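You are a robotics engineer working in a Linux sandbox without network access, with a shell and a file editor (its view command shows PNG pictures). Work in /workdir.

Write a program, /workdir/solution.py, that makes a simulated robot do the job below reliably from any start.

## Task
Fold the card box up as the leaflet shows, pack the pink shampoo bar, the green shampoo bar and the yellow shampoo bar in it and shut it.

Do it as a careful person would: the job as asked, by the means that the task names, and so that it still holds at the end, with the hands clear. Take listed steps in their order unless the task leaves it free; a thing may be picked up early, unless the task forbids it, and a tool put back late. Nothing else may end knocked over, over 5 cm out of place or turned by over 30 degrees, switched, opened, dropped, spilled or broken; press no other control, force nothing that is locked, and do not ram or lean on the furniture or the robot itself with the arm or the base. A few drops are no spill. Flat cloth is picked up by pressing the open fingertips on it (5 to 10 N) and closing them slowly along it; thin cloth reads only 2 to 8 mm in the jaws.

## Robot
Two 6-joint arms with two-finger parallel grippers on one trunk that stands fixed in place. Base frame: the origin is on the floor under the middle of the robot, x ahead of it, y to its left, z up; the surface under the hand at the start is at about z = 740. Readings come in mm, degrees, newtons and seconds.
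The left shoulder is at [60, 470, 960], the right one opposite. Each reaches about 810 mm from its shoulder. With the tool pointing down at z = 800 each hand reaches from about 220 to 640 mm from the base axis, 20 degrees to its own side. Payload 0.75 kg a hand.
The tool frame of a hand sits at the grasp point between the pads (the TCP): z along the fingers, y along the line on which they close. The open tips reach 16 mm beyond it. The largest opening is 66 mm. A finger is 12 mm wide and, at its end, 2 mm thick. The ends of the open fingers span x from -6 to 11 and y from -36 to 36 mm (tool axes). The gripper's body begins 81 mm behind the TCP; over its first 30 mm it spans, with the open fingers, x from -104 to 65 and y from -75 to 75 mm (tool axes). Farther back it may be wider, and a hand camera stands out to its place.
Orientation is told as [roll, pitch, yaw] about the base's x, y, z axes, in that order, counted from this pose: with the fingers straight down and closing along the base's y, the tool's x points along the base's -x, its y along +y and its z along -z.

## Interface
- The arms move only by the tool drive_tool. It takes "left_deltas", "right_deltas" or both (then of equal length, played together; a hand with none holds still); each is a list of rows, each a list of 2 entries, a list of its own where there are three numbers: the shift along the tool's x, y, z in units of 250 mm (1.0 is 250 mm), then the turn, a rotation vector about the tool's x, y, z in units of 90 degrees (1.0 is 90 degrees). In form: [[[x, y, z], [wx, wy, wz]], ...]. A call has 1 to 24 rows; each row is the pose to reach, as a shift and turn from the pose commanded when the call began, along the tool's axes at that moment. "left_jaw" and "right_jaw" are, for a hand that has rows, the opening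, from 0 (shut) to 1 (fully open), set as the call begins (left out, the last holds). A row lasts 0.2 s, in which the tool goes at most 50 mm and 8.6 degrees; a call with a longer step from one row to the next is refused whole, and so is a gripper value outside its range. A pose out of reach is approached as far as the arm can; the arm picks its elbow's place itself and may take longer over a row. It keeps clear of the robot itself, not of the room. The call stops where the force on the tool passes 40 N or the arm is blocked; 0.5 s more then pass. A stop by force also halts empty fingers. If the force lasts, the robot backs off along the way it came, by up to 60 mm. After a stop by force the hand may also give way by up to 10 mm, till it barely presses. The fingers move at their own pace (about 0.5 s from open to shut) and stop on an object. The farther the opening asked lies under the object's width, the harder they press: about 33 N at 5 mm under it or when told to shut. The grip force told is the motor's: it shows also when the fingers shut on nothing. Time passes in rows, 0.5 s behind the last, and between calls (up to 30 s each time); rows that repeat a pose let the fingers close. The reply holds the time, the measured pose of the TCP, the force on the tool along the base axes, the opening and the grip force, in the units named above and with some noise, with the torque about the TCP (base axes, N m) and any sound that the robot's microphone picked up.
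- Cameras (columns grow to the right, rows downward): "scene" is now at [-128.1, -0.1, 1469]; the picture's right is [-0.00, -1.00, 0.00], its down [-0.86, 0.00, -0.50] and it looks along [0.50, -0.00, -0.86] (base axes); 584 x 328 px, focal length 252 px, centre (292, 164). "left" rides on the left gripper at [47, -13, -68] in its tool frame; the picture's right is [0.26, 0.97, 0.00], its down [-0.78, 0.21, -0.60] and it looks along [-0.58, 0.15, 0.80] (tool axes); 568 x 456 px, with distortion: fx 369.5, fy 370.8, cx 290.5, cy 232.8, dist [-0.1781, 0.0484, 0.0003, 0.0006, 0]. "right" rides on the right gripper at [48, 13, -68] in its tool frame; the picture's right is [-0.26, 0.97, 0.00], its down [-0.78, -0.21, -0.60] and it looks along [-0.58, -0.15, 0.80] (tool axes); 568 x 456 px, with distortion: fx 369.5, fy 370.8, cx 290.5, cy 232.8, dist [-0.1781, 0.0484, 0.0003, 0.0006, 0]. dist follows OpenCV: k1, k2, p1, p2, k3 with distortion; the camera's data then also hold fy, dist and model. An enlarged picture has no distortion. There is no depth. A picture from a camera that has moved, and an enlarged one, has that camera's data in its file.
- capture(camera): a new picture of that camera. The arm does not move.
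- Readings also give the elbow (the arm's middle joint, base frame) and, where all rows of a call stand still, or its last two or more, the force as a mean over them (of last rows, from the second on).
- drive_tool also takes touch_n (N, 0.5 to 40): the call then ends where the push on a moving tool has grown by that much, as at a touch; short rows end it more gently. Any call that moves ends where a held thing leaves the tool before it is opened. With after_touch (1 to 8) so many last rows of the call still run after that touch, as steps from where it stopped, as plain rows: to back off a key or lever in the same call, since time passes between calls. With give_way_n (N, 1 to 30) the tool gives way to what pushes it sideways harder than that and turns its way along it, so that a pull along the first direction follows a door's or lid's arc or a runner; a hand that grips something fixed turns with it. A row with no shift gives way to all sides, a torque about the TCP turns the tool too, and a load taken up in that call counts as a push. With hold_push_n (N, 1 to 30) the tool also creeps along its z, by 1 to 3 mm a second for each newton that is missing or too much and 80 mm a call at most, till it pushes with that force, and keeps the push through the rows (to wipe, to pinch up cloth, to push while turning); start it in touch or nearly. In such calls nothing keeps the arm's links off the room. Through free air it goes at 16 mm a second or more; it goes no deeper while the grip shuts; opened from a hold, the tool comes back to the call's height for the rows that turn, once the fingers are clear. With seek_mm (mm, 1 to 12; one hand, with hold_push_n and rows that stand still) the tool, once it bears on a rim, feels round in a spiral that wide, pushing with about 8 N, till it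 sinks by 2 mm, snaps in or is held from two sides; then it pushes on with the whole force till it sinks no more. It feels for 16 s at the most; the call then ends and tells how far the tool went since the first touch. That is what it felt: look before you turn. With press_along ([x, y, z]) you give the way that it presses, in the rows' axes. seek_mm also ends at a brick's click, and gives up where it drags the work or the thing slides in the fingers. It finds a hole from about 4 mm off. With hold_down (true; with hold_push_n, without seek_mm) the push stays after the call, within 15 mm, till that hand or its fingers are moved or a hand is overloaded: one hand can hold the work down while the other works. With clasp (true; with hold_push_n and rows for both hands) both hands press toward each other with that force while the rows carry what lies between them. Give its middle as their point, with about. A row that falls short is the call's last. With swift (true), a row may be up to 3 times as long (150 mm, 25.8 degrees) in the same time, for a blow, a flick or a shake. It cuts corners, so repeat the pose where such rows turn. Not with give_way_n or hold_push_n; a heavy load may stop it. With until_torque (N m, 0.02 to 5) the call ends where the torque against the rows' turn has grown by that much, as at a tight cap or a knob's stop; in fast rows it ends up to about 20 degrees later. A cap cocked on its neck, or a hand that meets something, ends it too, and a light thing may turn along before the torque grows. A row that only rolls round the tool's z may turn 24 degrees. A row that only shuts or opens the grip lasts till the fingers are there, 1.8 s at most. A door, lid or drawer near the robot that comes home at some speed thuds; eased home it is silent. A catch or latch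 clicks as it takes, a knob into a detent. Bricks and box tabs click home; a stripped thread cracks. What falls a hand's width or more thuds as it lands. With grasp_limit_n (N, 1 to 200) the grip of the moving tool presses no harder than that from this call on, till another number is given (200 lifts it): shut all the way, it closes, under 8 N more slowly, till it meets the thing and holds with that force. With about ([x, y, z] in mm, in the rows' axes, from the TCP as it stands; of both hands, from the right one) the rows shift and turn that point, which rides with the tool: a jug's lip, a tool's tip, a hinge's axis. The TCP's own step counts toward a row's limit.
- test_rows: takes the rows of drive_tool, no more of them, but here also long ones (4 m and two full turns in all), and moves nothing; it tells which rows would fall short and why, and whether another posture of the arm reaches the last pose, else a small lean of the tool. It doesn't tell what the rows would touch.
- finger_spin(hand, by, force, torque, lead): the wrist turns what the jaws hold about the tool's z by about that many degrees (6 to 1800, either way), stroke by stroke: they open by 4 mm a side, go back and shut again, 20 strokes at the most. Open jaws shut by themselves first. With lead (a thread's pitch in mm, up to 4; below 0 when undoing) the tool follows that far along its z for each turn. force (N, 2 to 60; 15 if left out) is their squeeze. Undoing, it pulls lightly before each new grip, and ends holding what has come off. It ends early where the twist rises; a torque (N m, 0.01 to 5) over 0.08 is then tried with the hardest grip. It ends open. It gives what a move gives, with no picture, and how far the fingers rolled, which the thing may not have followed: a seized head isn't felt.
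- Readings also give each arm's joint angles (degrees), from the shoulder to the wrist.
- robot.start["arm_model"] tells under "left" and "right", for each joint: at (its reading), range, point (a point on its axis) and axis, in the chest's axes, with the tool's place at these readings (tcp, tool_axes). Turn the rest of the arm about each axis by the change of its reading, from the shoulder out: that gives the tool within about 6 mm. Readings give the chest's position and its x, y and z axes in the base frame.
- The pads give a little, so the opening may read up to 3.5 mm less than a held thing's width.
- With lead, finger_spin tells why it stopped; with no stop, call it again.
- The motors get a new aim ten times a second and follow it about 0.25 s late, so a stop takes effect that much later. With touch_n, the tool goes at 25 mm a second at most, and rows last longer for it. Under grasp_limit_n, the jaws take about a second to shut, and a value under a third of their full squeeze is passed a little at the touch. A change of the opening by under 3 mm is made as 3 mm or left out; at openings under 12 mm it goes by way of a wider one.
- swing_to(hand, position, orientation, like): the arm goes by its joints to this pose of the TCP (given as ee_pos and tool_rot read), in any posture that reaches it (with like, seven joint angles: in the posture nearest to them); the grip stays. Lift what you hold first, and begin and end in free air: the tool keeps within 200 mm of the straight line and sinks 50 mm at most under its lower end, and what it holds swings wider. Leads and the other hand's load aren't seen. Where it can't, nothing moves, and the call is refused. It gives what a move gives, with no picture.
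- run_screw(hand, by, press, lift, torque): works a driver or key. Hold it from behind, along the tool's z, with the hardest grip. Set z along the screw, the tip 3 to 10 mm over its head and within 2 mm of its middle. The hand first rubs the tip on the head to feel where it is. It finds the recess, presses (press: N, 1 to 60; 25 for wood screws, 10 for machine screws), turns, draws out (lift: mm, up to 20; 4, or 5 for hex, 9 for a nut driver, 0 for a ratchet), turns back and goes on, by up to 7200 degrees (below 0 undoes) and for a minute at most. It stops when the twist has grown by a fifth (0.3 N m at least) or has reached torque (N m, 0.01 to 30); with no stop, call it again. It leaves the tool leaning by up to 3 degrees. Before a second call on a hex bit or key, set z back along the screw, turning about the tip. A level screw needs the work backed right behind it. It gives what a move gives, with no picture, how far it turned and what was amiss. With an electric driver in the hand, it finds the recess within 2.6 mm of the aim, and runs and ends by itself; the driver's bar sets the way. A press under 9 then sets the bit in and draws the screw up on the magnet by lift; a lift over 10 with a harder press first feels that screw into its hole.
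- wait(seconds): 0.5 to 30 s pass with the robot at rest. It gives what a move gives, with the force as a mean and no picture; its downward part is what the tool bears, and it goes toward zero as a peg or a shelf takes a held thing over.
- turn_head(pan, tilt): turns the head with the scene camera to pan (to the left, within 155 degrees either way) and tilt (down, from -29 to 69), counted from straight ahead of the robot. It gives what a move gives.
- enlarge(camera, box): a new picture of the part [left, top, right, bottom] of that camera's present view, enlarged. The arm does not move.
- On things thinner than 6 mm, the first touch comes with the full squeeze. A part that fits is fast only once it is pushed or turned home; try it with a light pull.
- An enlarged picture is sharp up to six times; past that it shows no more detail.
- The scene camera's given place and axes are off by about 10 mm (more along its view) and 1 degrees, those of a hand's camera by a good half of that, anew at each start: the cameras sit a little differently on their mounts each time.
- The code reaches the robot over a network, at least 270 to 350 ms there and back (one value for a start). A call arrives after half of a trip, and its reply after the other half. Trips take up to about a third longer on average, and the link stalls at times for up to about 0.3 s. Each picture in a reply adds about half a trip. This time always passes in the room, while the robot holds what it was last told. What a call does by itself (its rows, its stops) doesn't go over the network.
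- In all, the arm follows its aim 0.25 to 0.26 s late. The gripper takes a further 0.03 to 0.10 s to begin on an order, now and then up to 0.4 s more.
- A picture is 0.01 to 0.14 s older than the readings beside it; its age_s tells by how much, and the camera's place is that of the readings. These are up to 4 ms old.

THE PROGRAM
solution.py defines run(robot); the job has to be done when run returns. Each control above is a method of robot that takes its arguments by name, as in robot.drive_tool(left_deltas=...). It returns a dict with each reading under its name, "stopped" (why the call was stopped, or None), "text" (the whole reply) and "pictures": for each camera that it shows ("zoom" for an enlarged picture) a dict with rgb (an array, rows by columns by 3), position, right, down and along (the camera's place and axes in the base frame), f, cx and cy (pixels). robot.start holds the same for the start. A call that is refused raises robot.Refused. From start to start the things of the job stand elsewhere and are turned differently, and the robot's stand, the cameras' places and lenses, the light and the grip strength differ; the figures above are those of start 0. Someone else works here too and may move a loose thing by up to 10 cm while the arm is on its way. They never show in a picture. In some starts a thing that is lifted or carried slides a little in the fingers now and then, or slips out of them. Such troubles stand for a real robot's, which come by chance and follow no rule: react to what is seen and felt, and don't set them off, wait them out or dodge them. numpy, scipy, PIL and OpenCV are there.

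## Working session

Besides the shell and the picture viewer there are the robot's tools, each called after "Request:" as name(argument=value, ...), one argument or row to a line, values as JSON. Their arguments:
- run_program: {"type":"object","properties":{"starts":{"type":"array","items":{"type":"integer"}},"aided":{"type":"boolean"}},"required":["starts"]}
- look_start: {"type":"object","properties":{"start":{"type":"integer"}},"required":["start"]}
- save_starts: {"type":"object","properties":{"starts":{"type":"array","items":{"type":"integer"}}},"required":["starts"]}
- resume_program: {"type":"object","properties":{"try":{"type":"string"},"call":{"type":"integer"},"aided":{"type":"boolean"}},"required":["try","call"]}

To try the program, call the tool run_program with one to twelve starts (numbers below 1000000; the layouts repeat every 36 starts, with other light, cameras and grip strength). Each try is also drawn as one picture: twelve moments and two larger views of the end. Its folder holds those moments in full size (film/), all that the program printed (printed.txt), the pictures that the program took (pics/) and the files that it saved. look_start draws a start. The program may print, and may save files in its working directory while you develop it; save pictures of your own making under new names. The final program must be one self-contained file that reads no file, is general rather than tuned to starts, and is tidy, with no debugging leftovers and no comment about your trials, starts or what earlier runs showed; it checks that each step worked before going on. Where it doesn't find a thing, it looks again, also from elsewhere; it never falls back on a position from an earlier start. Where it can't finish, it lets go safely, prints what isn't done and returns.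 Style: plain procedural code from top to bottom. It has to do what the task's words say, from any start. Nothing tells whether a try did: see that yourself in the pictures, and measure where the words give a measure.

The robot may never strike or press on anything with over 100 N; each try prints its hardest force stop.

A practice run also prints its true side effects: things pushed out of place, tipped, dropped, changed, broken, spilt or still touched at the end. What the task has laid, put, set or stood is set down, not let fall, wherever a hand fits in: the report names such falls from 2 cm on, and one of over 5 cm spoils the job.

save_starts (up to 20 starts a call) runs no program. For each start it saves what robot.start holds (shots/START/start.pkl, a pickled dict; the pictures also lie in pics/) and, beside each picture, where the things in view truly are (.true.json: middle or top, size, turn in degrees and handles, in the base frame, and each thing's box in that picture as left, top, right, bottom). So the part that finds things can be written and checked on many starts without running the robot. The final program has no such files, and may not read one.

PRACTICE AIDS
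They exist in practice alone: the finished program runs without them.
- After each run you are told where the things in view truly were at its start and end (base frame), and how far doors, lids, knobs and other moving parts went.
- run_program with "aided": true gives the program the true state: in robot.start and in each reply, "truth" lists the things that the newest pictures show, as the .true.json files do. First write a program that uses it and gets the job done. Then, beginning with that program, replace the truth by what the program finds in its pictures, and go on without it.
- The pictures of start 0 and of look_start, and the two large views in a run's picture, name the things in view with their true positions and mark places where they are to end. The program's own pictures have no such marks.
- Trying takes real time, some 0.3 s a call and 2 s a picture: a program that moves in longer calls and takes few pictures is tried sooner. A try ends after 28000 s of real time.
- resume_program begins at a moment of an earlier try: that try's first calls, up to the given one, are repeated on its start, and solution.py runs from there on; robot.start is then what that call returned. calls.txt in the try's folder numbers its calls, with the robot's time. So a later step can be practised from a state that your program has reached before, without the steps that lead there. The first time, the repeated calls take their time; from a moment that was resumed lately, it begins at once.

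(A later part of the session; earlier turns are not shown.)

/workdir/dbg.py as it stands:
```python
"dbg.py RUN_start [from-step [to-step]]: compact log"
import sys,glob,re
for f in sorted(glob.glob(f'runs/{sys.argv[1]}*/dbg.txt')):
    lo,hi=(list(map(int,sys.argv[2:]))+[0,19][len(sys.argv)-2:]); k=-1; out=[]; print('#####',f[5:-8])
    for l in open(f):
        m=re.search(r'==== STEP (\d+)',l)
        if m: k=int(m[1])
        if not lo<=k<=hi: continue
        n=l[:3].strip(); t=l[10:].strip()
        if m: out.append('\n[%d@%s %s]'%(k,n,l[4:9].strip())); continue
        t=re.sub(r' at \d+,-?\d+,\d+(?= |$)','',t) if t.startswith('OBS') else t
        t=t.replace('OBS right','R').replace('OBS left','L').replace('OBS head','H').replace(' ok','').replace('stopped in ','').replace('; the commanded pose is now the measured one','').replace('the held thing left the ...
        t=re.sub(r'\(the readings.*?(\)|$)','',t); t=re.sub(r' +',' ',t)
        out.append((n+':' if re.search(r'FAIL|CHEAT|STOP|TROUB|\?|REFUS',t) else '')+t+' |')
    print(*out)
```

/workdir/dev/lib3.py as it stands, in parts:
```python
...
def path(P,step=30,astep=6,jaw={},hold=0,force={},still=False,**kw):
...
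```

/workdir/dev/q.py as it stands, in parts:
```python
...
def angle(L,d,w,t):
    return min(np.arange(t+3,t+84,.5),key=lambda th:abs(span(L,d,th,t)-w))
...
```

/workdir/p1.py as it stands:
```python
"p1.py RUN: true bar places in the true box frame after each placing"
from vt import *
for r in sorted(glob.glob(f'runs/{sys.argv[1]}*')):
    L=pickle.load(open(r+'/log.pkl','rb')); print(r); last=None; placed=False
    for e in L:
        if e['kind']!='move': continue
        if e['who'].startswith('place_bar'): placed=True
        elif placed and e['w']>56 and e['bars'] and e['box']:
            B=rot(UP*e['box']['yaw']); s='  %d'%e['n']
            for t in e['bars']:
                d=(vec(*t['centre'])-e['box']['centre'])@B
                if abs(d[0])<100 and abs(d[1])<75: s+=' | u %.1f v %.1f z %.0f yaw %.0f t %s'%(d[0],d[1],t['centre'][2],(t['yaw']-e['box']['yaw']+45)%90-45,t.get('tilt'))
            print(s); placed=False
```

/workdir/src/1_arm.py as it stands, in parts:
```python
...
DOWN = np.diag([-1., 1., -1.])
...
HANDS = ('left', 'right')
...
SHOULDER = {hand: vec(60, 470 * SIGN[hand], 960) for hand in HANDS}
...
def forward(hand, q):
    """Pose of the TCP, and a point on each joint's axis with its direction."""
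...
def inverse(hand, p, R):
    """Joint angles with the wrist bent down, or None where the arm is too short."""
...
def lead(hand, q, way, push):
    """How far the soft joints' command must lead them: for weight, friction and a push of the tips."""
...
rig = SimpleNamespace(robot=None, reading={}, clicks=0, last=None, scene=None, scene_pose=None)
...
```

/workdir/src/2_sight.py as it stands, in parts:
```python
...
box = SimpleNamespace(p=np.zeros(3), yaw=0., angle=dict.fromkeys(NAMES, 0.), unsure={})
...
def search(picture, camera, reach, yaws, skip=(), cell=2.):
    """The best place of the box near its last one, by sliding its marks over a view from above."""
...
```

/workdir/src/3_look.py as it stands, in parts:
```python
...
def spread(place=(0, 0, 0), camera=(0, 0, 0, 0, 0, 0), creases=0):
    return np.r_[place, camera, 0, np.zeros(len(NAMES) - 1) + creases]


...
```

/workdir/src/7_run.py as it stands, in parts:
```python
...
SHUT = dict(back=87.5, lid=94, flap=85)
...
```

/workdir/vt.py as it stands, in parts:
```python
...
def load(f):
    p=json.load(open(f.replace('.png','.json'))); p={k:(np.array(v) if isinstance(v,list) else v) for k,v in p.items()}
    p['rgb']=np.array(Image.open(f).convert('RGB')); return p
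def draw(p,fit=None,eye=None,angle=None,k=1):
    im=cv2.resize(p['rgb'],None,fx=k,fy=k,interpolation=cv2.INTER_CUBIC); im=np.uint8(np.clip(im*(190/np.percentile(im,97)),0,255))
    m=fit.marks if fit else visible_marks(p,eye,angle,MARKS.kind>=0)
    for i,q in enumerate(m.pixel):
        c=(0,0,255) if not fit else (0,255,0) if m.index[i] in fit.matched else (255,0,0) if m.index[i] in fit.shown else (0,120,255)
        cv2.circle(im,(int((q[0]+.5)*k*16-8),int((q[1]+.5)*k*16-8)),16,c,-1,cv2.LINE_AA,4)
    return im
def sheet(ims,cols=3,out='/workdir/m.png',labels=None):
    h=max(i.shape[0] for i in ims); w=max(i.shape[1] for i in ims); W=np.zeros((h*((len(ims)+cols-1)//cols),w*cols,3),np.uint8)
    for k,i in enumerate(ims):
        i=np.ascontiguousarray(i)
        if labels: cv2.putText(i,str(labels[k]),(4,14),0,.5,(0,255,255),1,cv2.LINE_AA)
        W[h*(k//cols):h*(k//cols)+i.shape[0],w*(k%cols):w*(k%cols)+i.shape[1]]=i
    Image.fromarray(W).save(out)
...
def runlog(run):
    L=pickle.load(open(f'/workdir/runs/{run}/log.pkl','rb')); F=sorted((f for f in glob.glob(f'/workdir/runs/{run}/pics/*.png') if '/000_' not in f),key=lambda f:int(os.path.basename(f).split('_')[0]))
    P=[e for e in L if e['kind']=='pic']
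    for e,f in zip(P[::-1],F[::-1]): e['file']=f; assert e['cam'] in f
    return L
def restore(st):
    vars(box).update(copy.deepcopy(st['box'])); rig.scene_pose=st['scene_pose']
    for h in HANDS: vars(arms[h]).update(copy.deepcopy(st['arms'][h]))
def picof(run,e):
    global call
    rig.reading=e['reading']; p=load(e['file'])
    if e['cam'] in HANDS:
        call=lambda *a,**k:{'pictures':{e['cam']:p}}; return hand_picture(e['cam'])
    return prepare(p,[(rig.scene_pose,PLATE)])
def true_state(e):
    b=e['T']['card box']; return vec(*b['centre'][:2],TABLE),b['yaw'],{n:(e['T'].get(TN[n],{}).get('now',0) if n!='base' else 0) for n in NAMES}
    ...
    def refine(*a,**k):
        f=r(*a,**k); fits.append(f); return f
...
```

```bash
cd /workdir && cat src/7_run.py; export OMP_NUM_THREADS=1 OPENBLAS_NUM_THREADS=1; python3 t22.py 087 | cut -c1-260; python3 dbg.py 087_start30 11 11 | cut -c1-900
```

```text
# ---------------------------------------------------------------- shutting the lid

SHUT = dict(back=87.5, lid=94, flap=85)


def lid_angle(crease):
    """The lid's angle, from the place of the fingertip that bears on it."""
    return heading(tip_place(crease, 1) - (0, 46.6)) % 360 - 90


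def is_shut():
    """A lid that is not down leaves a bar in sight, or else hides the edge of the far side."""
    box.angle.update(SHUT)
    picture = scene_picture(corners(box.p, box.yaw), 30)
    place = search(picture, rig.scene_pose, 30, box.yaw + np.arange(-10, 11, 2))
    fits = [refine(picture, rig.scene_pose, *at, box.angle, spread((8, 8, 3), creases=1.5))
            for at in (place, (box.p, box.yaw))]
    bars = [find_bar(picture, rig.scene_pose, colour) for colour in COLOURS]
    far = MARKS.panel == NAMES.index(('side', -1))
    return not any(bars) and any(fit.quality > .65 and far[fit.matched].sum() > .7 * far[fit.shown].sum()
                                 for fit in filter(None, fits))


def bring_lid_over(crease, back, lid):
    """Push back wall and lid up until the flap has come out from between the fingers, and on with
    them shut.  A lid that leans over the box already is pushed low down, to stand the wall up first."""
    if back + lid < 75:
        hover, start = astride_flap(crease, np.clip(back + lid, 30, 38))
        travel('right', hover, jaw=OPEN, grasp_limit_n=200)
        path = [(a, 10, 2, 116) for a in range(30, 91, 12)] + [(90, 20, 2, 116), (90, 30, 2, 108), (90, 40, 2, 92)]
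        drive('right', [start] + [behind_lid(crease, *step) for step in path], hold=1)
        drive('right', [behind_lid(crease, 90, 40, 2, 88, opening, -46) for opening in (44, 22, 0)], jaw=0, hold=1)
    else:
        p, R, _ = behind_lid(crease, back, lid - 10, 0, 35, 0, -46)
        travel('right', (p - 80 * R[:, 2], R), jaw=0, grasp_limit_n=200)
        drive('right', [behind_lid(crease, a, 45, 3, 35, 0, -46) for a in np.linspace(back - 10, 90, 6)], hold=1)
    drive('right', [behind_lid(crease, 90, a, 2, 80, 0, -46) for a in (50, 57, 63)], hold=1)


def shut_lid():
    """The right hand brings the lid over.  The left one holds the front wall and, with its upper
    finger, turns the flap in behind it."""
    if 'lid' in doubted() and is_shut():
        return
    keep_in_reach()
    pin, crease = pin_front(0), lid_crease()
    expect([dict(back=back, lid=lid, flap=68) for back in range(30, 91, 6) for lid in range(0, 85, 6)])
    bring_lid_over(crease, box.angle['back'], box.angle['lid'])
    holding = force(pin, -4, -10)
    drive('left', [outer_tip(pin, 0, 48, -tilt, 9) for tilt in (40, 34, 29)], push=holding)
    for lid, push in ((68, 3), (74, 4), (78, 5)):
        go('right', behind_lid(crease, 90, lid, push, 80, 0, -46))
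    for opening, tilt in ((9, 29), (13, 34), (17, 38), (22, 41)):
        if lid_angle(crease) > 77:
            break
        go('left', outer_tip(pin, 0, 48, -tilt, opening), jaw=opening, push=holding, hold=1)
        go('right', behind_lid(crease, 90, lid_angle(crease) + 7, 5, 80, 0, -46), hold=1)
    go('left', outer_tip(pin, 0, 48, -40, 0), jaw=0, push=-8 * UP)
    unpin_front(pin)
    park('left')
    if lid_angle(crease) > 75:
        drive('right', [behind_lid(crease, 90, 84, 5, 80, 0, -46), behind_lid(crease, 90, 90, 6, 80, 0, -46)], hold=15)
    for by in (10, 30, 80):
        rise('right', by)
    park('right')
    call('wait', seconds=5)
    if not is_shut():
        raise Trouble('the lid does not stay shut')


# ---------------------------------------------------------------- the job

def get_ready():
    for hand in HANDS:
        settle(hand)
        park(hand)
    calibrate()
    x = corners(box.p, box.yaw)[:, 0]
    job.near, job.far = x.min(), max(512, x.max() + 12)
    survey()


def let_go():
    """Open both hands and draw them back, first the one that moved last while the other still holds."""
    for hand in sorted(HANDS, key=lambda hand: hand != rig.last):
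        for _ in range(3):
            try:
                p, R = pose(hand)
                if p[2] < TABLE + 220:
                    go(hand, (p, R), jaw=min(OPEN, width(hand) + 14), hold=2)
                    go(hand, (p - 35 * R[:, 2], R))
                    go(hand, (p - 35 * R[:, 2] + 50 * UP, R), jaw=OPEN, hold=2)
                settle(hand)
                park(hand)
                break
            except Trouble:
                restart(hand, read_pose(hand))


STEPS = [('find the box and the bars', get_ready),
         ('raise one side', raise_first_side),
         ('raise the other side', raise_other_side),
         ('fold the ears in', fold_ears),
         ('bend the inner wall', bend_hook),
         ('roll the front wall over', roll_front),
         ('fold the far wing', lambda: fold_wing(-1)),
         ('fold the near wing', lambda: fold_wing(1)),
         ('lift the flap', lift_flap),
         ('raise the back wall', raise_back_wall),
         ('pack the bars', pack_bars),
         ('shut the lid', shut_lid)]


def run(robot):
    warnings.filterwarnings('ignore', 'Gimbal lock')
    rig.robot, rig.reading = robot, dict(robot.start)
    for k, (what, step) in enumerate(STEPS):
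        for _ in range(4):
            try:
                step()
                break
            except Trouble as trouble:
                print(f'Trying to {what}: {trouble}.')
                let_go()
        else:
            print('Not done: ' + ', '.join(what for what, _ in STEPS[k:]) + '.')
            return
    print('The box is folded, packed and shut.')
087_0  P0 62 pin -68,49 L60 P60 |l -70,48 w8 b-4 L59 P97 |r L64 P103 |r L75 P107 |r L80 P108 |r L95 P84
087_1  P0 63 pin -69,48 L59 P60 |l -71,47 w9 b-3 L59 P99 |r L65 P106 |r L73 P111 |r L76 P110 |l -70,47 w8 b-3 L76 P110 |r L77 P109 |r L95 P85
087_12 P0 61 pin -70,49 L62 P58 |l -71,48 w7 b0 L62 P92 |r L63 P90 |r L76 P100 |r L81 P100 |r L93 P87
087_14 P0 62 pin -70,49 L60 P60 |l -71,48 w8 b-3 L60 P97 |r L66 P103 |r L74 P108 |r L78 P108 |l -71,48 w7 b-3 L78 P108 |r L82 P105 |r L94 P86
087_15 P0 60 pin -69,48 L61 P58 |l -71,47 w7 b-1 L61 P93 |r L63 P91 |r L74 P103 |r L81 P100 |r L94 P86
087_19 P0 62 pin -69,48 L60 P60 |l -71,48 w8 b-3 L60 P97 |r L61 P97 |r L73 P108 |r L78 P109 |r L95 P84
087_22 P0 62 pin -67,51 L60 P60 |l -71,50 w8 b-5 L60 P103 |r L64 P107 |r L72 P113 |r L75 P111 |l -71,49 w6 b-5 L75 P111 |r L76 P110 |l -72,50 w9 b-5 L82 P114 |r L85 P112 |r L95 P84
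087_23 P0 65 pin -69,50 L60 P64 |l -70,50 w8 b-2 L60 P98 |r L64 P103 |r L73 P109 |r L77 P109 |l -69,50 w7 b-1 L77 P109 |r L79 P108 |r L95 P85
087_27 P0 63 pin -67,49 L60 P60 |l -70,48 w8 b-3 L61 P100 |r L61 P98 |r L74 P111 |r L76 P110 |l -69,48 w6 b-3 L76 P109 |r L78 P108 |r L95 P85
087_30 P0 63 pin -66,51 L59 P61 |l -68,48 w8 b-6 L60 P107 |r L62 P110 |r L69 P115 |r L70 P114 |l -68,47 w5 b-7 L70 P114 |r L70 P114 |l -68,48 w9 b-7 L71 P119 |r L72 P119 |l -70,48 w13 b-9 L72 P124 |r L72 P124 |l -72,49 w18 b-10 L71 P128 |r L72 P128 |l -69,48 w
087_30 P0 75 pin -68,52 L66 P76 |l -66,51 w7 b0 L62 P102 |r L70 P105 |r L78 P109 |r L79 P109 |l -66,51 w6 b0 L79 P109 |r L78 P108 |r L95 P84
087_30 P0 84 pin -68,49 L95 P84 |l -67,45 w9 b1 L96 P84 |r L96 P84 |r L96 P84 |r L96 P84 |r L95 P84
087_7  P0 62 pin -69,49 L60 P61 |l -70,48 w8 b-2 L60 P98 |r L61 P98 |r L72 P109 |r L76 P110 |l -69,48 w8 b-2 L76 P109 |r L78 P108 |r L95 P85
##### 087_start30

[11@762 1672s] H -0 3 0.4 | > pin_front 0 | L -6 3 0.9 T 82/91 I 97/88 | BAR head pink at 381,-33,743 e0.1 off [ 1. -3. 0.] 0 tilt 0 | BAR head green at 330,-35,743 e0.0 off [-0. -3. 0.] -0 tilt 0 | BAR head yellow at 275,-41,743 e0.4 off [ 1. -4. 0.] 0 tilt 0 | 794:TROUBLE the lid does not stay shut ['shut_lid:1852'] | > let_go | 
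[11@796 1738s] BAR head pink at 381,-33,743 e0.0 off [ 1. -3. 0.] 0 tilt 0 | BAR head green at 330,-35,743 e0.0 off [-0. -3. 0.] -0 tilt 0 | BAR head yellow at 275,-41,743 e0.4 off [ 1. -4. 0.] -0 tilt 0 | H -2 3 -0.3 B 42/46 L 47/42 P 72/75 | > pin_front 0 | L -6 3 0.4 T 82/95 I 97/84 L 47/42 | BAR head pink | BAR head green | BAR head yellow | 823:TROUBLE the lid does not stay shut ['shut_lid:1852'] | > let_go | 
[11@825 1796s] BAR head pink | BAR head green | BAR head yellow | H -18 12 -0.1 B 91/nan L 79/nan P 68/nan | > pin_front 0 | 829:L FAIL -18 12 -0.1 T 82/95 I 97/84 L 79/95 P 68/84 | BAR head pink | BAR head green | BAR head yellow | END F 89 T 95 I 84 B 87 L 95 P 84 s+ 90 w+ 94 f+ 90 b+ 89 s- 90 w- 91 f- 90 b- 89 |
```

```bash
cd /workdir && export OMP_NUM_THREADS=1 OPENBLAS_NUM_THREADS=1; cat t18.py; python3 t18.py 087 | cut -c1-200; python3 mv.py 087_start30 770 793 B L P w+ w- box | cut -c1-150; python3 p1.py 087
```

```text
import vt
from vt import *
for run in sorted(os.path.basename(r) for a in sys.argv[1:] for r in glob.glob(f'runs/{a}*')):
    step=0
    for e in runlog(run):
        if e['kind']=='step': step=e['k']
        if e['kind']=='pic' and e['cam']=='zoom' and step==11 and e['state']['box']['unsure']:
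            restore(e['state']); vars(job).update(e['state']['job']); q=picof(run,e); vt.scene_picture=lambda *a:q; r=is_shut()
            place = search(q, rig.scene_pose, 30, box.yaw + np.arange(-10, 11, 2)); far = MARKS.panel == NAMES.index(('side', -1))
            fits = [refine(q, rig.scene_pose, *at, box.angle, spread((8, 8, 3),creases=1.5)) for at in (place, (box.p, box.yaw))]
            print(run,e['n'],r,e['T']['back wall']['now'],e['T']['lid']['now'],[(int(100*f.quality),int(far[f.matched].sum()),int(far[f.shown].sum())) for f in fits if f],[bool(find_bar(q,rig.scene_pose,c)) for c in COLOURS])
087_start0 841 True 87.4 95.4 [(87, 21, 22), (67, 22, 22)] [False, False, False]
087_start1 739 True 87.4 95.3 [(88, 22, 22), (65, 20, 22)] [False, False, False]
087_start12 833 True 87.4 94.2 [(91, 22, 22), (90, 22, 22)] [False, False, False]
087_start14 858 True 87.5 94.8 [(88, 22, 22), (85, 21, 22)] [False, False, False]
087_start15 891 True 87.4 94.4 [(87, 19, 22), (87, 19, 22)] [False, False, False]
087_start19 826 True 87.4 95.3 [(73, 22, 22), (62, 22, 22)] [False, False, False]
087_start22 930 True 87.4 95.4 [(87, 22, 22), (66, 21, 21)] [False, False, False]
087_start23 704 True 87.4 95.1 [(86, 21, 22), (87, 22, 22)] [False, False, False]
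087_start27 745 True 87.4 95.2 [(86, 21, 22), (83, 9, 10)] [False, False, False]
087_start30 794 False 45.6 42.4 [(67, 22, 22), (55, 0, 22)] [True, True, True]
087_start30 797 False 45.6 42.4 [(69, 22, 22), (66, 15, 16)] [True, True, True]
087_start30 798 False 45.6 42.4 [(73, 12, 12), (65, 7, 8)] [True, True, True]
087_start30 823 False 87.4 95.4 [(29, 8, 22), (42, 4, 22)] [False, False, False]
087_start30 826 False 87.4 95.4 [(40, 12, 22), (44, 7, 22)] [False, False, False]
087_start30 827 False 87.4 95.4 [(31, 13, 22), (42, 7, 22)] [False, False, False]
087_start30 850 True 87.4 95.4 [(90, 22, 22), (35, 2, 22)] [False, False, False]
087_start7 677 True 87.4 94.8 [(88, 22, 22), (88, 22, 22)] [False, False, False]
770 r bring_lid_o:1815 tip    3  -12 140.3 err   3  -1  0.1 w 65.9 f  0 B nan L 40 P 63 w+ 94 w- 91 box 6 -3 -1 t0
771 r bring_lid_o:1816 tip    2   14 113.1 err   2  -2 -1.9 w  0.0 f 25 B 91 L 41 P 63 w+ 94 w- 91 box 6 -3 -1 t0
772 r bring_lid_o:1821 tip   -2    2  87.8 err  -2   1  3.5 w  0.0 f 25 B 91 L 59 P 61 w+ 94 w- 91 box 3 -5 0 t0
773 l shut_lid:1834    tip   -9  -64  50.1 err  -9  -0 -0.1 w  8.0 f  0 B 90 L 60 P 107 w+ 94 w- 91 box 0 -9 0 t0
774 r shut_lid:1836    tip   -6   -3  82.8 err  -5  -0  4.7 w  0.0 f 25 B 91 L 62 P 110 w+ 94 w- 91 box 0 -9 0 t0
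775 r shut_lid:1836    tip   -5   -6  74.5 err  -5  -0  4.2 w  0.0 f 25 B 91 L 69 P 115 w+ 94 w- 91 box 0 -9 0 t0
776 r shut_lid:1836    tip   -5   -6  72.8 err  -5   0  7.9 w  0.0 f 25 B 91 L 70 P 114 w+ 94 w- 91 box 0 -10 0 t0
777 l shut_lid:1840    tip  -10  -65  48.5 err -10  -1 -1.6 w  5.0 f  0 B 91 L 70 P 114 w+ 94 w- 91 box 0 -10 0 t0
778 r shut_lid:1841    tip   -6   -7  72.3 err  -5   0  8.3 w  0.0 f 25 B 91 L 70 P 114 w+ 94 w- 91 box 0 -10 0 t0
779 l shut_lid:1840    tip  -10  -65  50.4 err  -9  -2 -1.2 w  8.6 f  0 B 91 L 71 P 119 w+ 94 w- 91 box -1 -10 0 t0
780 r shut_lid:1841    tip   -6   -7  71.0 err  -6  -0  8.1 w  0.0 f 25 B 91 L 72 P 119 w+ 94 w- 91 box -1 -10 0 t0
781 l shut_lid:1840    tip  -10  -65  52.5 err -10  -4 -0.7 w 13.3 f  0 B 90 L 72 P 124 w+ 94 w- 91 box -1 -12 0 t0
782 r shut_lid:1841    tip   -6   -8  72.2 err  -6  -1  8.7 w  0.0 f 24 B 90 L 72 P 124 w+ 94 w- 91 box -1 -12 0 t0
783 l shut_lid:1840    tip  -11  -65  54.7 err -11  -5 -0.5 w 18.4 f  0 B 89 L 71 P 128 w+ 94 w- 91 box -2 -13 0 t0
784 r shut_lid:1841    tip   -7   -8  74.0 err  -7  -1  9.0 w  0.0 f 25 B 88 L 72 P 128 w+ 94 w- 91 box -2 -13 0 t0
785 l shut_lid:1842    tip   -6  -69  48.1 err  -6  -1  0.1 w  0.4 f  0 B 89 L 75 P 107 w+ 94 w- 91 box 0 -12 1 t0
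786 l unpin_front:1456 tip   -5 -148  92.1 err  -5  -1 -3.0 w  0.0 f 26 B 86 L 78 P 75 w+ 94 w- 91 box 3 -17 2 t0
787 l shut_lid:1844    tip  -14 -140 206.0 err  -2  -3 -1.9 w  0.0 f 26 B 86 L 78 P 75 w+ 94 w- 91 box 3 -17 2 t0
788 l shut_lid:1844    tip   12 -525 276.8 err  -3  -1  2.8 w 66.0 f  0 B 86 L 78 P 75 w+ 94 w- 91 box 3 -17 2 t0
789 r shut_lid:1848    tip   -1   -9  79.8 err   1   0  0.8 w  0.0 f 25 B 88 L 68 P 74 w+ 94 w- 91 box 3 -17 2 t0
790 r shut_lid:1848    tip   -2   -9 108.8 err  -1  -0 -1.0 w  0.0 f 25 B 80 L 60 P 74 w+ 94 w- 91 box 3 -17 2 t0
791 r shut_lid:1848    tip   -1   -8 190.9 err   1   1  2.1 w  0.0 f 25 B 50 L 44 P 74 w+ 94 w- 91 box 3 -17 2 t0
792 r shut_lid:1849    tip   31  416 275.5 err   1   0  1.5 w 66.0 f  0 B 46 L 42 P 75 w+ 94 w- 91 box 3 -17 2 t0
runs/087_start0
  758 | u 52.9 v -3.8 z 754 yaw 0 t 0
  782 | u 1.9 v -3.1 z 754 yaw 0 t 0 | u 52.9 v -3.8 z 754 yaw 0 t 0
  806 | u -54.1 v -3.1 z 754 yaw 1 t 0 | u 1.9 v -3.1 z 754 yaw 0 t 0 | u 52.9 v -3.8 z 754 yaw 0 t 0
runs/087_start1
  635 | u 49.0 v -2.9 z 754 yaw 0 t 0
  659 | u 49.0 v -2.9 z 754 yaw 0 t 0 | u -4.1 v -3.9 z 754 yaw 0 t 0
  684 | u 49.0 v -2.9 z 754 yaw 0 t 0 | u -4.1 v -3.9 z 754 yaw 0 t 0 | u -57.1 v -4.0 z 754 yaw 0 t 0
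  702 | u 49.0 v -2.9 z 754 yaw 0 t 0 | u -2.1 v -4.0 z 754 yaw 0 t 0 | u -55.1 v -3.0 z 754 yaw 2 t 0
runs/087_start12
  751 | u 55.0 v -2.0 z 754 yaw 1 t 0
  775 | u 2.0 v -2.0 z 754 yaw 0 t 0 | u 55.0 v -2.0 z 754 yaw 1 t 0
  799 | u -48.0 v -1.2 z 754 yaw 1 t 0 | u 2.0 v -2.0 z 754 yaw 1 t 0 | u 55.0 v -2.0 z 754 yaw 1 t 0
runs/087_start14
  754 | u 55.1 v -3.0 z 754 yaw 0 t 0
  778 | u -1.9 v -4.0 z 754 yaw 0 t 0 | u 55.1 v -3.0 z 754 yaw 0 t 0
  803 | u -58.0 v -2.0 z 754 yaw 1 t 0 | u -1.9 v -4.0 z 754 yaw 0 t 0 | u 55.1 v -3.0 z 754 yaw 0 t 0
  821 | u -53.9 v -4.9 z 754 yaw 0 t 0 | u -1.9 v -5.0 z 754 yaw 1 t 0 | u 55.1 v -4.0 z 754 yaw 0 t 0
runs/087_start15
  807 | u 50.0 v -3.0 z 754 yaw 0 t 0
  831 | u 50.0 v -3.0 z 754 yaw 0 t 0 | u -3.0 v -5.0 z 754 yaw 0 t 0
  856 | u 50.0 v -3.0 z 754 yaw 0 t 0 | u -3.0 v -5.0 z 754 yaw 0 t 0 | u -56.0 v -4.0 z 754 yaw 1 t 0
runs/087_start19
  724 | u 56.0 v -2.0 z 754 yaw 0 t 0
  748 | u -7.0 v 0.1 z 754 yaw 1 t 0 | u 56.0 v -2.0 z 754 yaw 0 t 0
  766 | u -0.1 v -4.0 z 754 yaw 1 t 0 | u 56.0 v -2.0 z 754 yaw 0 t 0
  791 | u -52.1 v -4.1 z 754 yaw 1 t 0 | u -0.1 v -4.0 z 754 yaw 1 t 0 | u 56.0 v -2.0 z 754 yaw 0 t 0
runs/087_start22
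  842 | u 55.0 v -2.0 z 754 yaw -1 t 0
  866 | u -1.0 v 1.0 z 754 yaw -1 t 0 | u 55.0 v -2.0 z 754 yaw -1 t 0
  891 | u -54.0 v -0.0 z 754 yaw 0 t 0 | u -1.0 v 1.0 z 754 yaw -1 t 0 | u 55.0 v -2.0 z 754 yaw -1 t 0
runs/087_start23
  618 | u 52.0 v -2.0 z 754 yaw 0 t 0
  642 | u 52.0 v -2.0 z 754 yaw 0 t 0 | u -3.0 v -4.0 z 754 yaw 1 t 0
  667 | u 52.0 v -2.0 z 754 yaw 0 t 0 | u -3.0 v -4.0 z 754 yaw 1 t 0 | u -55.0 v -3.0 z 754 yaw 0 t 0
runs/087_start27
  659 | u 50.0 v 1.1 z 754 yaw 0 t 0
  683 | u 50.0 v 1.1 z 754 yaw 0 t 0 | u -0.0 v -2.0 z 754 yaw 1 t 0
  708 | u 50.0 v 1.1 z 754 yaw 0 t 0 | u -0.0 v -2.0 z 754 yaw 1 t 0 | u -52.0 v -2.1 z 754 yaw 0 t 0
runs/087_start29
runs/087_start30
  692 | u 57.0 v -1.0 z 754 yaw 0 t 0
  727 | u -2.1 v -3.0 z 754 yaw 1 t 0 | u 57.0 v -1.0 z 754 yaw 0 t 0
  752 | u -51.0 v -5.0 z 754 yaw 1 t 0 | u -1.0 v -5.0 z 754 yaw 1 t 0 | u 57.0 v -1.0 z 754 yaw 0 t 0
runs/087_start7
  593 | u 56.0 v -1.0 z 754 yaw 0 t 0
  617 | u 5.0 v -2.0 z 754 yaw 0 t 0 | u 56.0 v -1.0 z 754 yaw 0 t 0
  641 | u -53.0 v -3.0 z 754 yaw 0 t 0 | u 5.0 v -2.0 z 754 yaw 0 t 0 | u 56.0 v -1.0 z 754 yaw 0 t 0
```

```bash
cd /workdir && export OMP_NUM_THREADS=1 OPENBLAS_NUM_THREADS=1; cat > t27.py <<'E'
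"errors of each hand on arriving at its park, with the stops in between"
from vt import *
for r in sys.argv[1:]:
  for d in sorted(glob.glob(f'runs/{r}*')):
    ev=[(int(l.split()[0]),'STOP-'+('l' if 'left hand' in l else 'r')) for l in open(d+'/dbg.txt') if ' STOP ' in l]
    last={}
    for e in pickle.load(open(d+'/log.pkl','rb')):
        if e['kind']=='move' and np.linalg.norm(e['aim'][0]-SHOULDER[e['hand']]-(250,0,70))<1:
            p,R=forward(e['hand'],e['read']+e['offset'])[:2]; err=p-e['aim'][0]
            if e['hand'] not in last or np.abs(err-last[e['hand']]).max()>2.5: ev.append((e['n'],e['hand'][0]+'%s'%err.round().astype(int))); last[e['hand']]=err
    print(os.path.basename(d),' '.join('%d:%s'%x for x in sorted(ev)))
E
python3 t27.py 087_start0 087_start22 087_start30 087_start27 087_start12| cut -c1-1100
```

```text
087_start0 2:l[1 0 1] 4:r[1 2 2] 141:STOP-r 166:r[-1 -1  1] 409:STOP-l 418:l[-3  1  0] 422:r[-3 -1  7] 432:r[0 0 2] 644:r[0 3 2] 705:l[ 0 -1  3] 706:r[-1  0  2]
087_start22 2:l[ 2 -1  1] 4:r[0 1 2] 34:l[-1  1  5] 63:r[4 0 2] 73:r[ 0 -1  3] 231:r[-2  3  2] 289:r[-1  0  1] 314:r[ 0 -2  3] 325:r[0 1 1] 343:l[-2  0  0] 382:STOP-l 391:l[-1  3 -1] 395:r[-2  0  6] 405:r[ 0 -1  9] 583:r[1 2 9] 595:r[ 1 -1  2] 625:r[1 2 2] 767:r[-1  2  1] 783:r[2 2 2] 792:r[-2  0  1] 814:l[1 0 3] 821:r[ 0  0 -2] 870:l[0 3 2] 895:l[0 1 5] 928:r[ 0 -1  1]
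087_start30 2:l[1 1 4] 4:r[-2  1  3] 33:l[2 0 1] 60:r[0 0 2] 100:r[1 4 0] 115:r[-2  3  0] 195:r[0 0 2] 252:STOP-r 319:l[6 3 0] 370:l[-1  1  0] 420:r[-3  1  1] 430:r[ 0 -3  0] 445:r[ 0  2 -1] 527:r[1 0 2] 585:r[-2  1  1] 669:l[ 0 -2 -1] 670:r[ 1 -1  1] 695:l[1 0 1] 731:l[ 4  2 -1] 756:l[ 3 -1  1] 816:l[0 0 4] 848:r[-1  0  3]
087_start27 2:l[1 0 5] 4:r[0 0 1] 33:l[-3 -1  3] 58:r[-3  3  0] 83:r[-1  2  3] 109:STOP-r 132:STOP-r 169:r[1 1 0] 182:r[-1  1  4] 216:r[-1 -3  3] 291:r[ 1 -1  0] 305:r[ 1 -2  2] 322:r[0 1 3] 343:r[ 0 -2  1] 392:r[-2  1  2] 402:r[ 1 -1  2] 568:r[ 0 -1  6] 574:r[-1  3  4] 585:r[0 0 2] 687:l[0 0 2] 738:l[-5  0  4]
087_start12 2:l[ 0 -1  2] 4:r[1 1 2] 141:STOP-r 216:STOP-r 339:r[-3 -1  1] 373:r[0 0 2] 668:l[-2  0 -1] 698:l[0 0 3]
```

```bash
cd /workdir && export OMP_NUM_THREADS=1 OPENBLAS_NUM_THREADS=1; for a in 30:252 15:241 12:216; do s=${a%:*}; n=${a#*:}; grep -E "==== STEP [234]" runs/087_start$s/dbg.txt | tr '\n' ' '; echo; python3 mv.py 087_start$s $((n-2)) $((n+1)) | cut -c1-100; done; grep -h "STOP.*left hand" runs/08[2-7]*/dbg.txt | cut -c1-100; python3 - <<'E'
from vt import *
for h in HANDS:
    q=inverse(h,SHOULDER[h]+(250,0,70),DOWN); print(forward(h,q+lead(h,q,np.zeros(6),np.zeros(3)))[0]-forward(h,q)[0])
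E
grep -n -B1 -A3 "swing" runs/087_start0/calls.txt | sed -n 1,60p | tr '\n' ';'
```

```text
186  403s ==== STEP 2 raise the other side 266  578s ==== STEP 3 fold the ears in 319  720s ==== STEP 4 bend the inner wall 
250 r stroke:1150      tip   73    1  10.8 err   2   1  0.7 w 18.6 f  0
251 r stroke:1150      tip   73    1  10.0 err   4   1  1.9 w 13.7 f 10
253 r stroke:1150      tip   66   -2  11.2 err  -1  -2  5.3 w  9.4 f  9
181  413s ==== STEP 2 raise the other side 277  623s ==== STEP 3 fold the ears in 330  766s ==== STEP 4 bend the inner wall 
239 r stroke:1144      tip   74   -3  12.9 err  -3  -3 -1.1 w 20.8 f  2
240 r stroke:1150      tip   76   -2  11.6 err   4  -2  1.7 w 14.3 f 10
242 r stroke:1150      tip   71   -3  11.6 err   1  -3  3.9 w 11.6 f  9
156  341s ==== STEP 2 raise the other side 252  573s ==== STEP 3 fold the ears in 296  696s ==== STEP 4 bend the inner wall 
214 r stroke:1144      tip  -77   -1  12.1 err   4  -1 -2.4 w 22.3 f  0
215 r stroke:1150      tip  -77   -1  10.9 err  -1  -1  0.9 w 15.4 f  7
217 r stroke:1150      tip  -78   -1  11.1 err  -4  -1  3.0 w 11.3 f  8
441  990s    STOP stopped in row 4 (left hand): the force on the tool passed its limit at 40 N (the 
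823 1818s    STOP stopped in row 2 (left hand): the force on the tool passed its limit at 40 N (the 
703 1589s    STOP stopped in row 3 (left hand): the force on the tool passed its limit at 47 N (the 
719 1607s    STOP stopped in row 3 (left hand): the force on the tool passed its limit at 58 N (the 
735 1626s    STOP stopped in row 3 (left hand): the force on the tool passed its limit at 49 N (the 
752 1645s    STOP stopped in row 3 (left hand): the force on the tool passed its limit at 60 N (the 
701 1607s    STOP stopped in row 4 (left hand): the held thing left the tool; the commanded pose is 
800 1805s    STOP stopped in row 6 (left hand): the held thing left the tool; the commanded pose is 
815 1832s    STOP stopped in row 2 (left hand): the held thing left the tool; the commanded pose is 
816 1834s    STOP stopped in row 1 (left hand): the held thing left the tool; the commanded pose is 
724 1674s    STOP stopped in row 1 (left hand): the held thing left the tool; the commanded pose is 
948 2047s    STOP stopped in row 1 (left hand): the held thing left the tool; the commanded pose is 
409  960s    STOP stopped in row 4 (left hand): the held thing left the tool; the commanded pose is 
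382  884s    STOP stopped in row 4 (left hand): the held thing left the tool; the commanded pose is 
[2.2 0.  5.1]
[2.2 0.  5.1]
1:1 1.5 s swing_to;2-2 3.5 s drive_tool;3:3 4.6 s swing_to;4-4 9.0 s drive_tool;5-5 10.3 s turn_head;6-6 10.7 s capture;--;155-155 354.0 s drive_tool;156:156 355.1 s swing_to;157-157 355.5 s enlarge;158-158 356.6 s enlarge;159-159 362.8 s drive_tool;--;418-418 978.5 s drive_tool;419:419 979.5 s swing_to;420-420 981.4 s drive_tool;421-421 983.2 s drive_tool;422-422 987.2 s drive_tool;--;430-430 1002.7 s drive_tool;431:431 1003.8 s swing_to;432-432 1008.6 s drive_tool;433:433 1009.7 s swing_to;434-434 1010.1 s enlarge;435-435 1017.0 s drive_tool;436-436 1018.2 s drive_tool;--;712-712 1642.0 s drive_tool;713:713 1643.0 s swing_to;714:714 1644.1 s swing_to;715-715 1644.4 s enlarge;716-716 1651.0 s drive_tool;717-717 1651.3 s capture;
```

```bash
cd /workdir && export OMP_NUM_THREADS=1 OPENBLAS_NUM_THREADS=1; cat t22.py; python3 mv.py 087_start30 800 822 B L P box | cut -c1-150; cat > t28.py <<'E'
import vt
from vt import *
ims=[]
for a in sys.argv[1:]:
    r,n=a.split(':'); run=os.path.basename(glob.glob(f'runs/{r}*')[0]); e=[e for e in runlog(run) if e['kind']=='pic' and e['n']==int(n)][0]
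    restore(e['state']); q=picof(run,e); box.angle.update(SHUT); tp,ty,_=true_state(e)
    place = search(q, rig.scene_pose, 30, box.yaw + np.arange(-10, 11, 2))
    print('est',box.p,box.yaw,'true',tp,ty,'search',place, {n:round(v) for n,v in box.angle.items()})
    for at in (place,(box.p,box.yaw),(tp,ty)):
        f=refine(q, rig.scene_pose, *at, box.angle, spread((8, 8, 3),creases=1.5)); ims.append(draw(q,f)); print(f.p,f.yaw,f.quality)
sheet(ims,3)
E
python3 t28.py 087_start30:823
```

```text
"shut attempts in short"
from vt import *
for r in sorted(sum((glob.glob(f'runs/{a}*/log.pkl') for a in sys.argv[1:]),[])):
    L=pickle.load(open(r,'rb')); out=None
    for e in L:
        if e['kind']=='step':
            if out: print(out)
            out=r[5:-8].replace('start','').ljust(7) if e['k']==11 else None; k=0
        if out and e['kind']=='move':
            p,R=forward(e['hand'],e['read']+e['offset'])[:2]; B=rot(UP*e['est'][1]); now=lambda n:e['now'].get(TN[n],np.nan); who=e['who'].split(':')[0]
            tips=sorted([(p+R@(0,s*e['w']/2,TIP)-e['est'][0])@B for s in(1,-1)],key=lambda t:t[2]); tv=((vec(*e['box']['centre'])-e['est'][0])@B)[1]
            if who=='pin_front': v0=tv; last='pin %.0f,%.0f'%(tips[0][1],tips[0][2])
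            if who=='bring_lid_over': k+=1; last2=' L%.0f P%.0f'%(now('lid'),now('flap')); P0=now('flap') if k<3 else P0
            if who=='shut_lid' and k:
                if last: out+='P0 %.0f '%P0+last+last2; last=None
                if e['hand']=='left' and 0<e['w']<30: out+=' |l %.0f,%.0f w%.0f b%.0f L%.0f P%.0f'%(tips[0][1],tips[0][2],e['w'],tv-v0,now('lid'),now('flap'))
                elif e['hand']=='right' and tips[0][2]<85 and e['push'][2]<0: out+=' |r L%.0f P%.0f'%(now('lid'),now('flap'))
801 l pin_front:1447   tip   -2  -65 113.9 err  -2  -0  0.6 w  8.5 f  0 B nan L 42 P 75 box 6 -3 -0 t0
802 l pin_front:1448   tip   -4  -68  58.2 err  -3  -3  0.1 w  8.5 f  0 B 46 L 42 P nan box 6 -3 -0 t0
803 l pin_front:1449   tip   -4  -66  54.5 err  -4  -1  3.1 w  7.4 f  0 B 46 L 42 P nan box 6 -3 -0 t0
804 r bring_lid_o:1819 tip    1  171 119.7 err   1  -0 -1.4 w  0.0 f 26 B nan L 42 P 75 box 6 -3 -0 t0
805 r bring_lid_o:1820 tip   -1   47  70.1 err  -1  -1 -2.3 w  0.0 f 26 B 84 L 60 P 75 box 6 -3 -0 t0
806 r bring_lid_o:1821 tip   -1   -0  85.4 err  -1  -1  1.1 w  0.0 f 25 B 87 L 66 P 76 box 6 -3 -0 t0
807 l shut_lid:1834    tip   -4  -63  52.8 err  -4   1  2.6 w  7.2 f  0 B 90 L 62 P 102 box 6 -3 -0 t0
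808 r shut_lid:1836    tip   -2   -3  78.8 err  -2  -1  0.7 w  0.0 f 26 B 89 L 70 P 105 box 6 -3 -0 t0
809 r shut_lid:1836    tip   -2   -5  68.1 err  -2   0 -1.9 w  0.0 f 26 B 88 L 78 P 109 box 6 -3 -0 t0
810 r shut_lid:1836    tip   -2   -6  65.5 err  -2   0  0.8 w  0.0 f 26 B 89 L 79 P 109 box 6 -3 -0 t0
811 l shut_lid:1840    tip   -4  -63  52.4 err  -4   1  2.2 w  5.9 f  0 B 89 L 79 P 109 box 5 -3 -0 t0
812 r shut_lid:1841    tip   -3   -8  64.4 err  -3  -0  7.0 w  0.0 f 26 B 91 L 78 P 108 box 5 -3 -0 t0
813 l shut_lid:1842    tip   -1  -66  48.9 err  -1   2  0.9 w  0.0 f 26 B 87 L 91 P 88 box 8 -4 -0 t0
814 l unpin_front:1456 tip    1 -147  94.1 err   1   1 -0.9 w  0.0 f 26 B 87 L 92 P 88 box 10 -9 1 t0
815 l shut_lid:1844    tip  -10 -138 202.9 err   2  -2 -1.6 w  0.0 f 26 B 87 L 92 P 88 box 10 -9 1 t0
816 l shut_lid:1844    tip   -4 -510 278.0 err   0   0  4.0 w 66.0 f  0 B 87 L 92 P 88 box 10 -9 1 t0
817 r shut_lid:1846    tip    0  -11  45.5 err   0  -3 -2.5 w  0.0 f 26 B 87 L 95 P 84 box 10 -9 1 t0
818 r shut_lid:1848    tip   -3  -13  55.6 err  -3  -1  0.1 w  0.0 f 26 B 87 L 95 P 84 box 10 -9 1 t0
819 r shut_lid:1848    tip   -4  -15  85.8 err  -2  -2  0.1 w  0.0 f 26 B 87 L 95 P 84 box 10 -9 1 t0
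820 r shut_lid:1848    tip   -6  -17 164.9 err  -2  -2 -0.9 w  0.0 f 26 B 87 L 95 P 84 box 10 -9 1 t0
821 r shut_lid:1849    tip   51  430 274.5 err  -1   2  0.5 w 65.9 f  0 B nan L nan P nan box 10 -9 1 t0
est [336.6 -39.5 740. ] 183.38847436192316 true [326. -31. 740.] -176.0 search (array([326.6, -37.5, 740. ]), np.float64(189.38847436192316)) {'base': 0, 'front': 89, 'top': 82, 'inner': 97, 'back': 88, 'lid': 94, 'flap': 85, ('side', 1): 86, ('wing', 1): 94, ('front ear', 1): 89, ('back ear', 1): 89, ('side', -1): 87, ('wing', -1): 91, ('front ear', -1): 89, ('back ear', -1): 89}
[326.4 -38.2 740. ] 187.08344662919188 0.294478527607362
[341.4 -39.9 740. ] 183.71423972352537 0.4223300970873786
[328.2 -35.9 740. ] -176.09508531248932 0.8805031446540881
```

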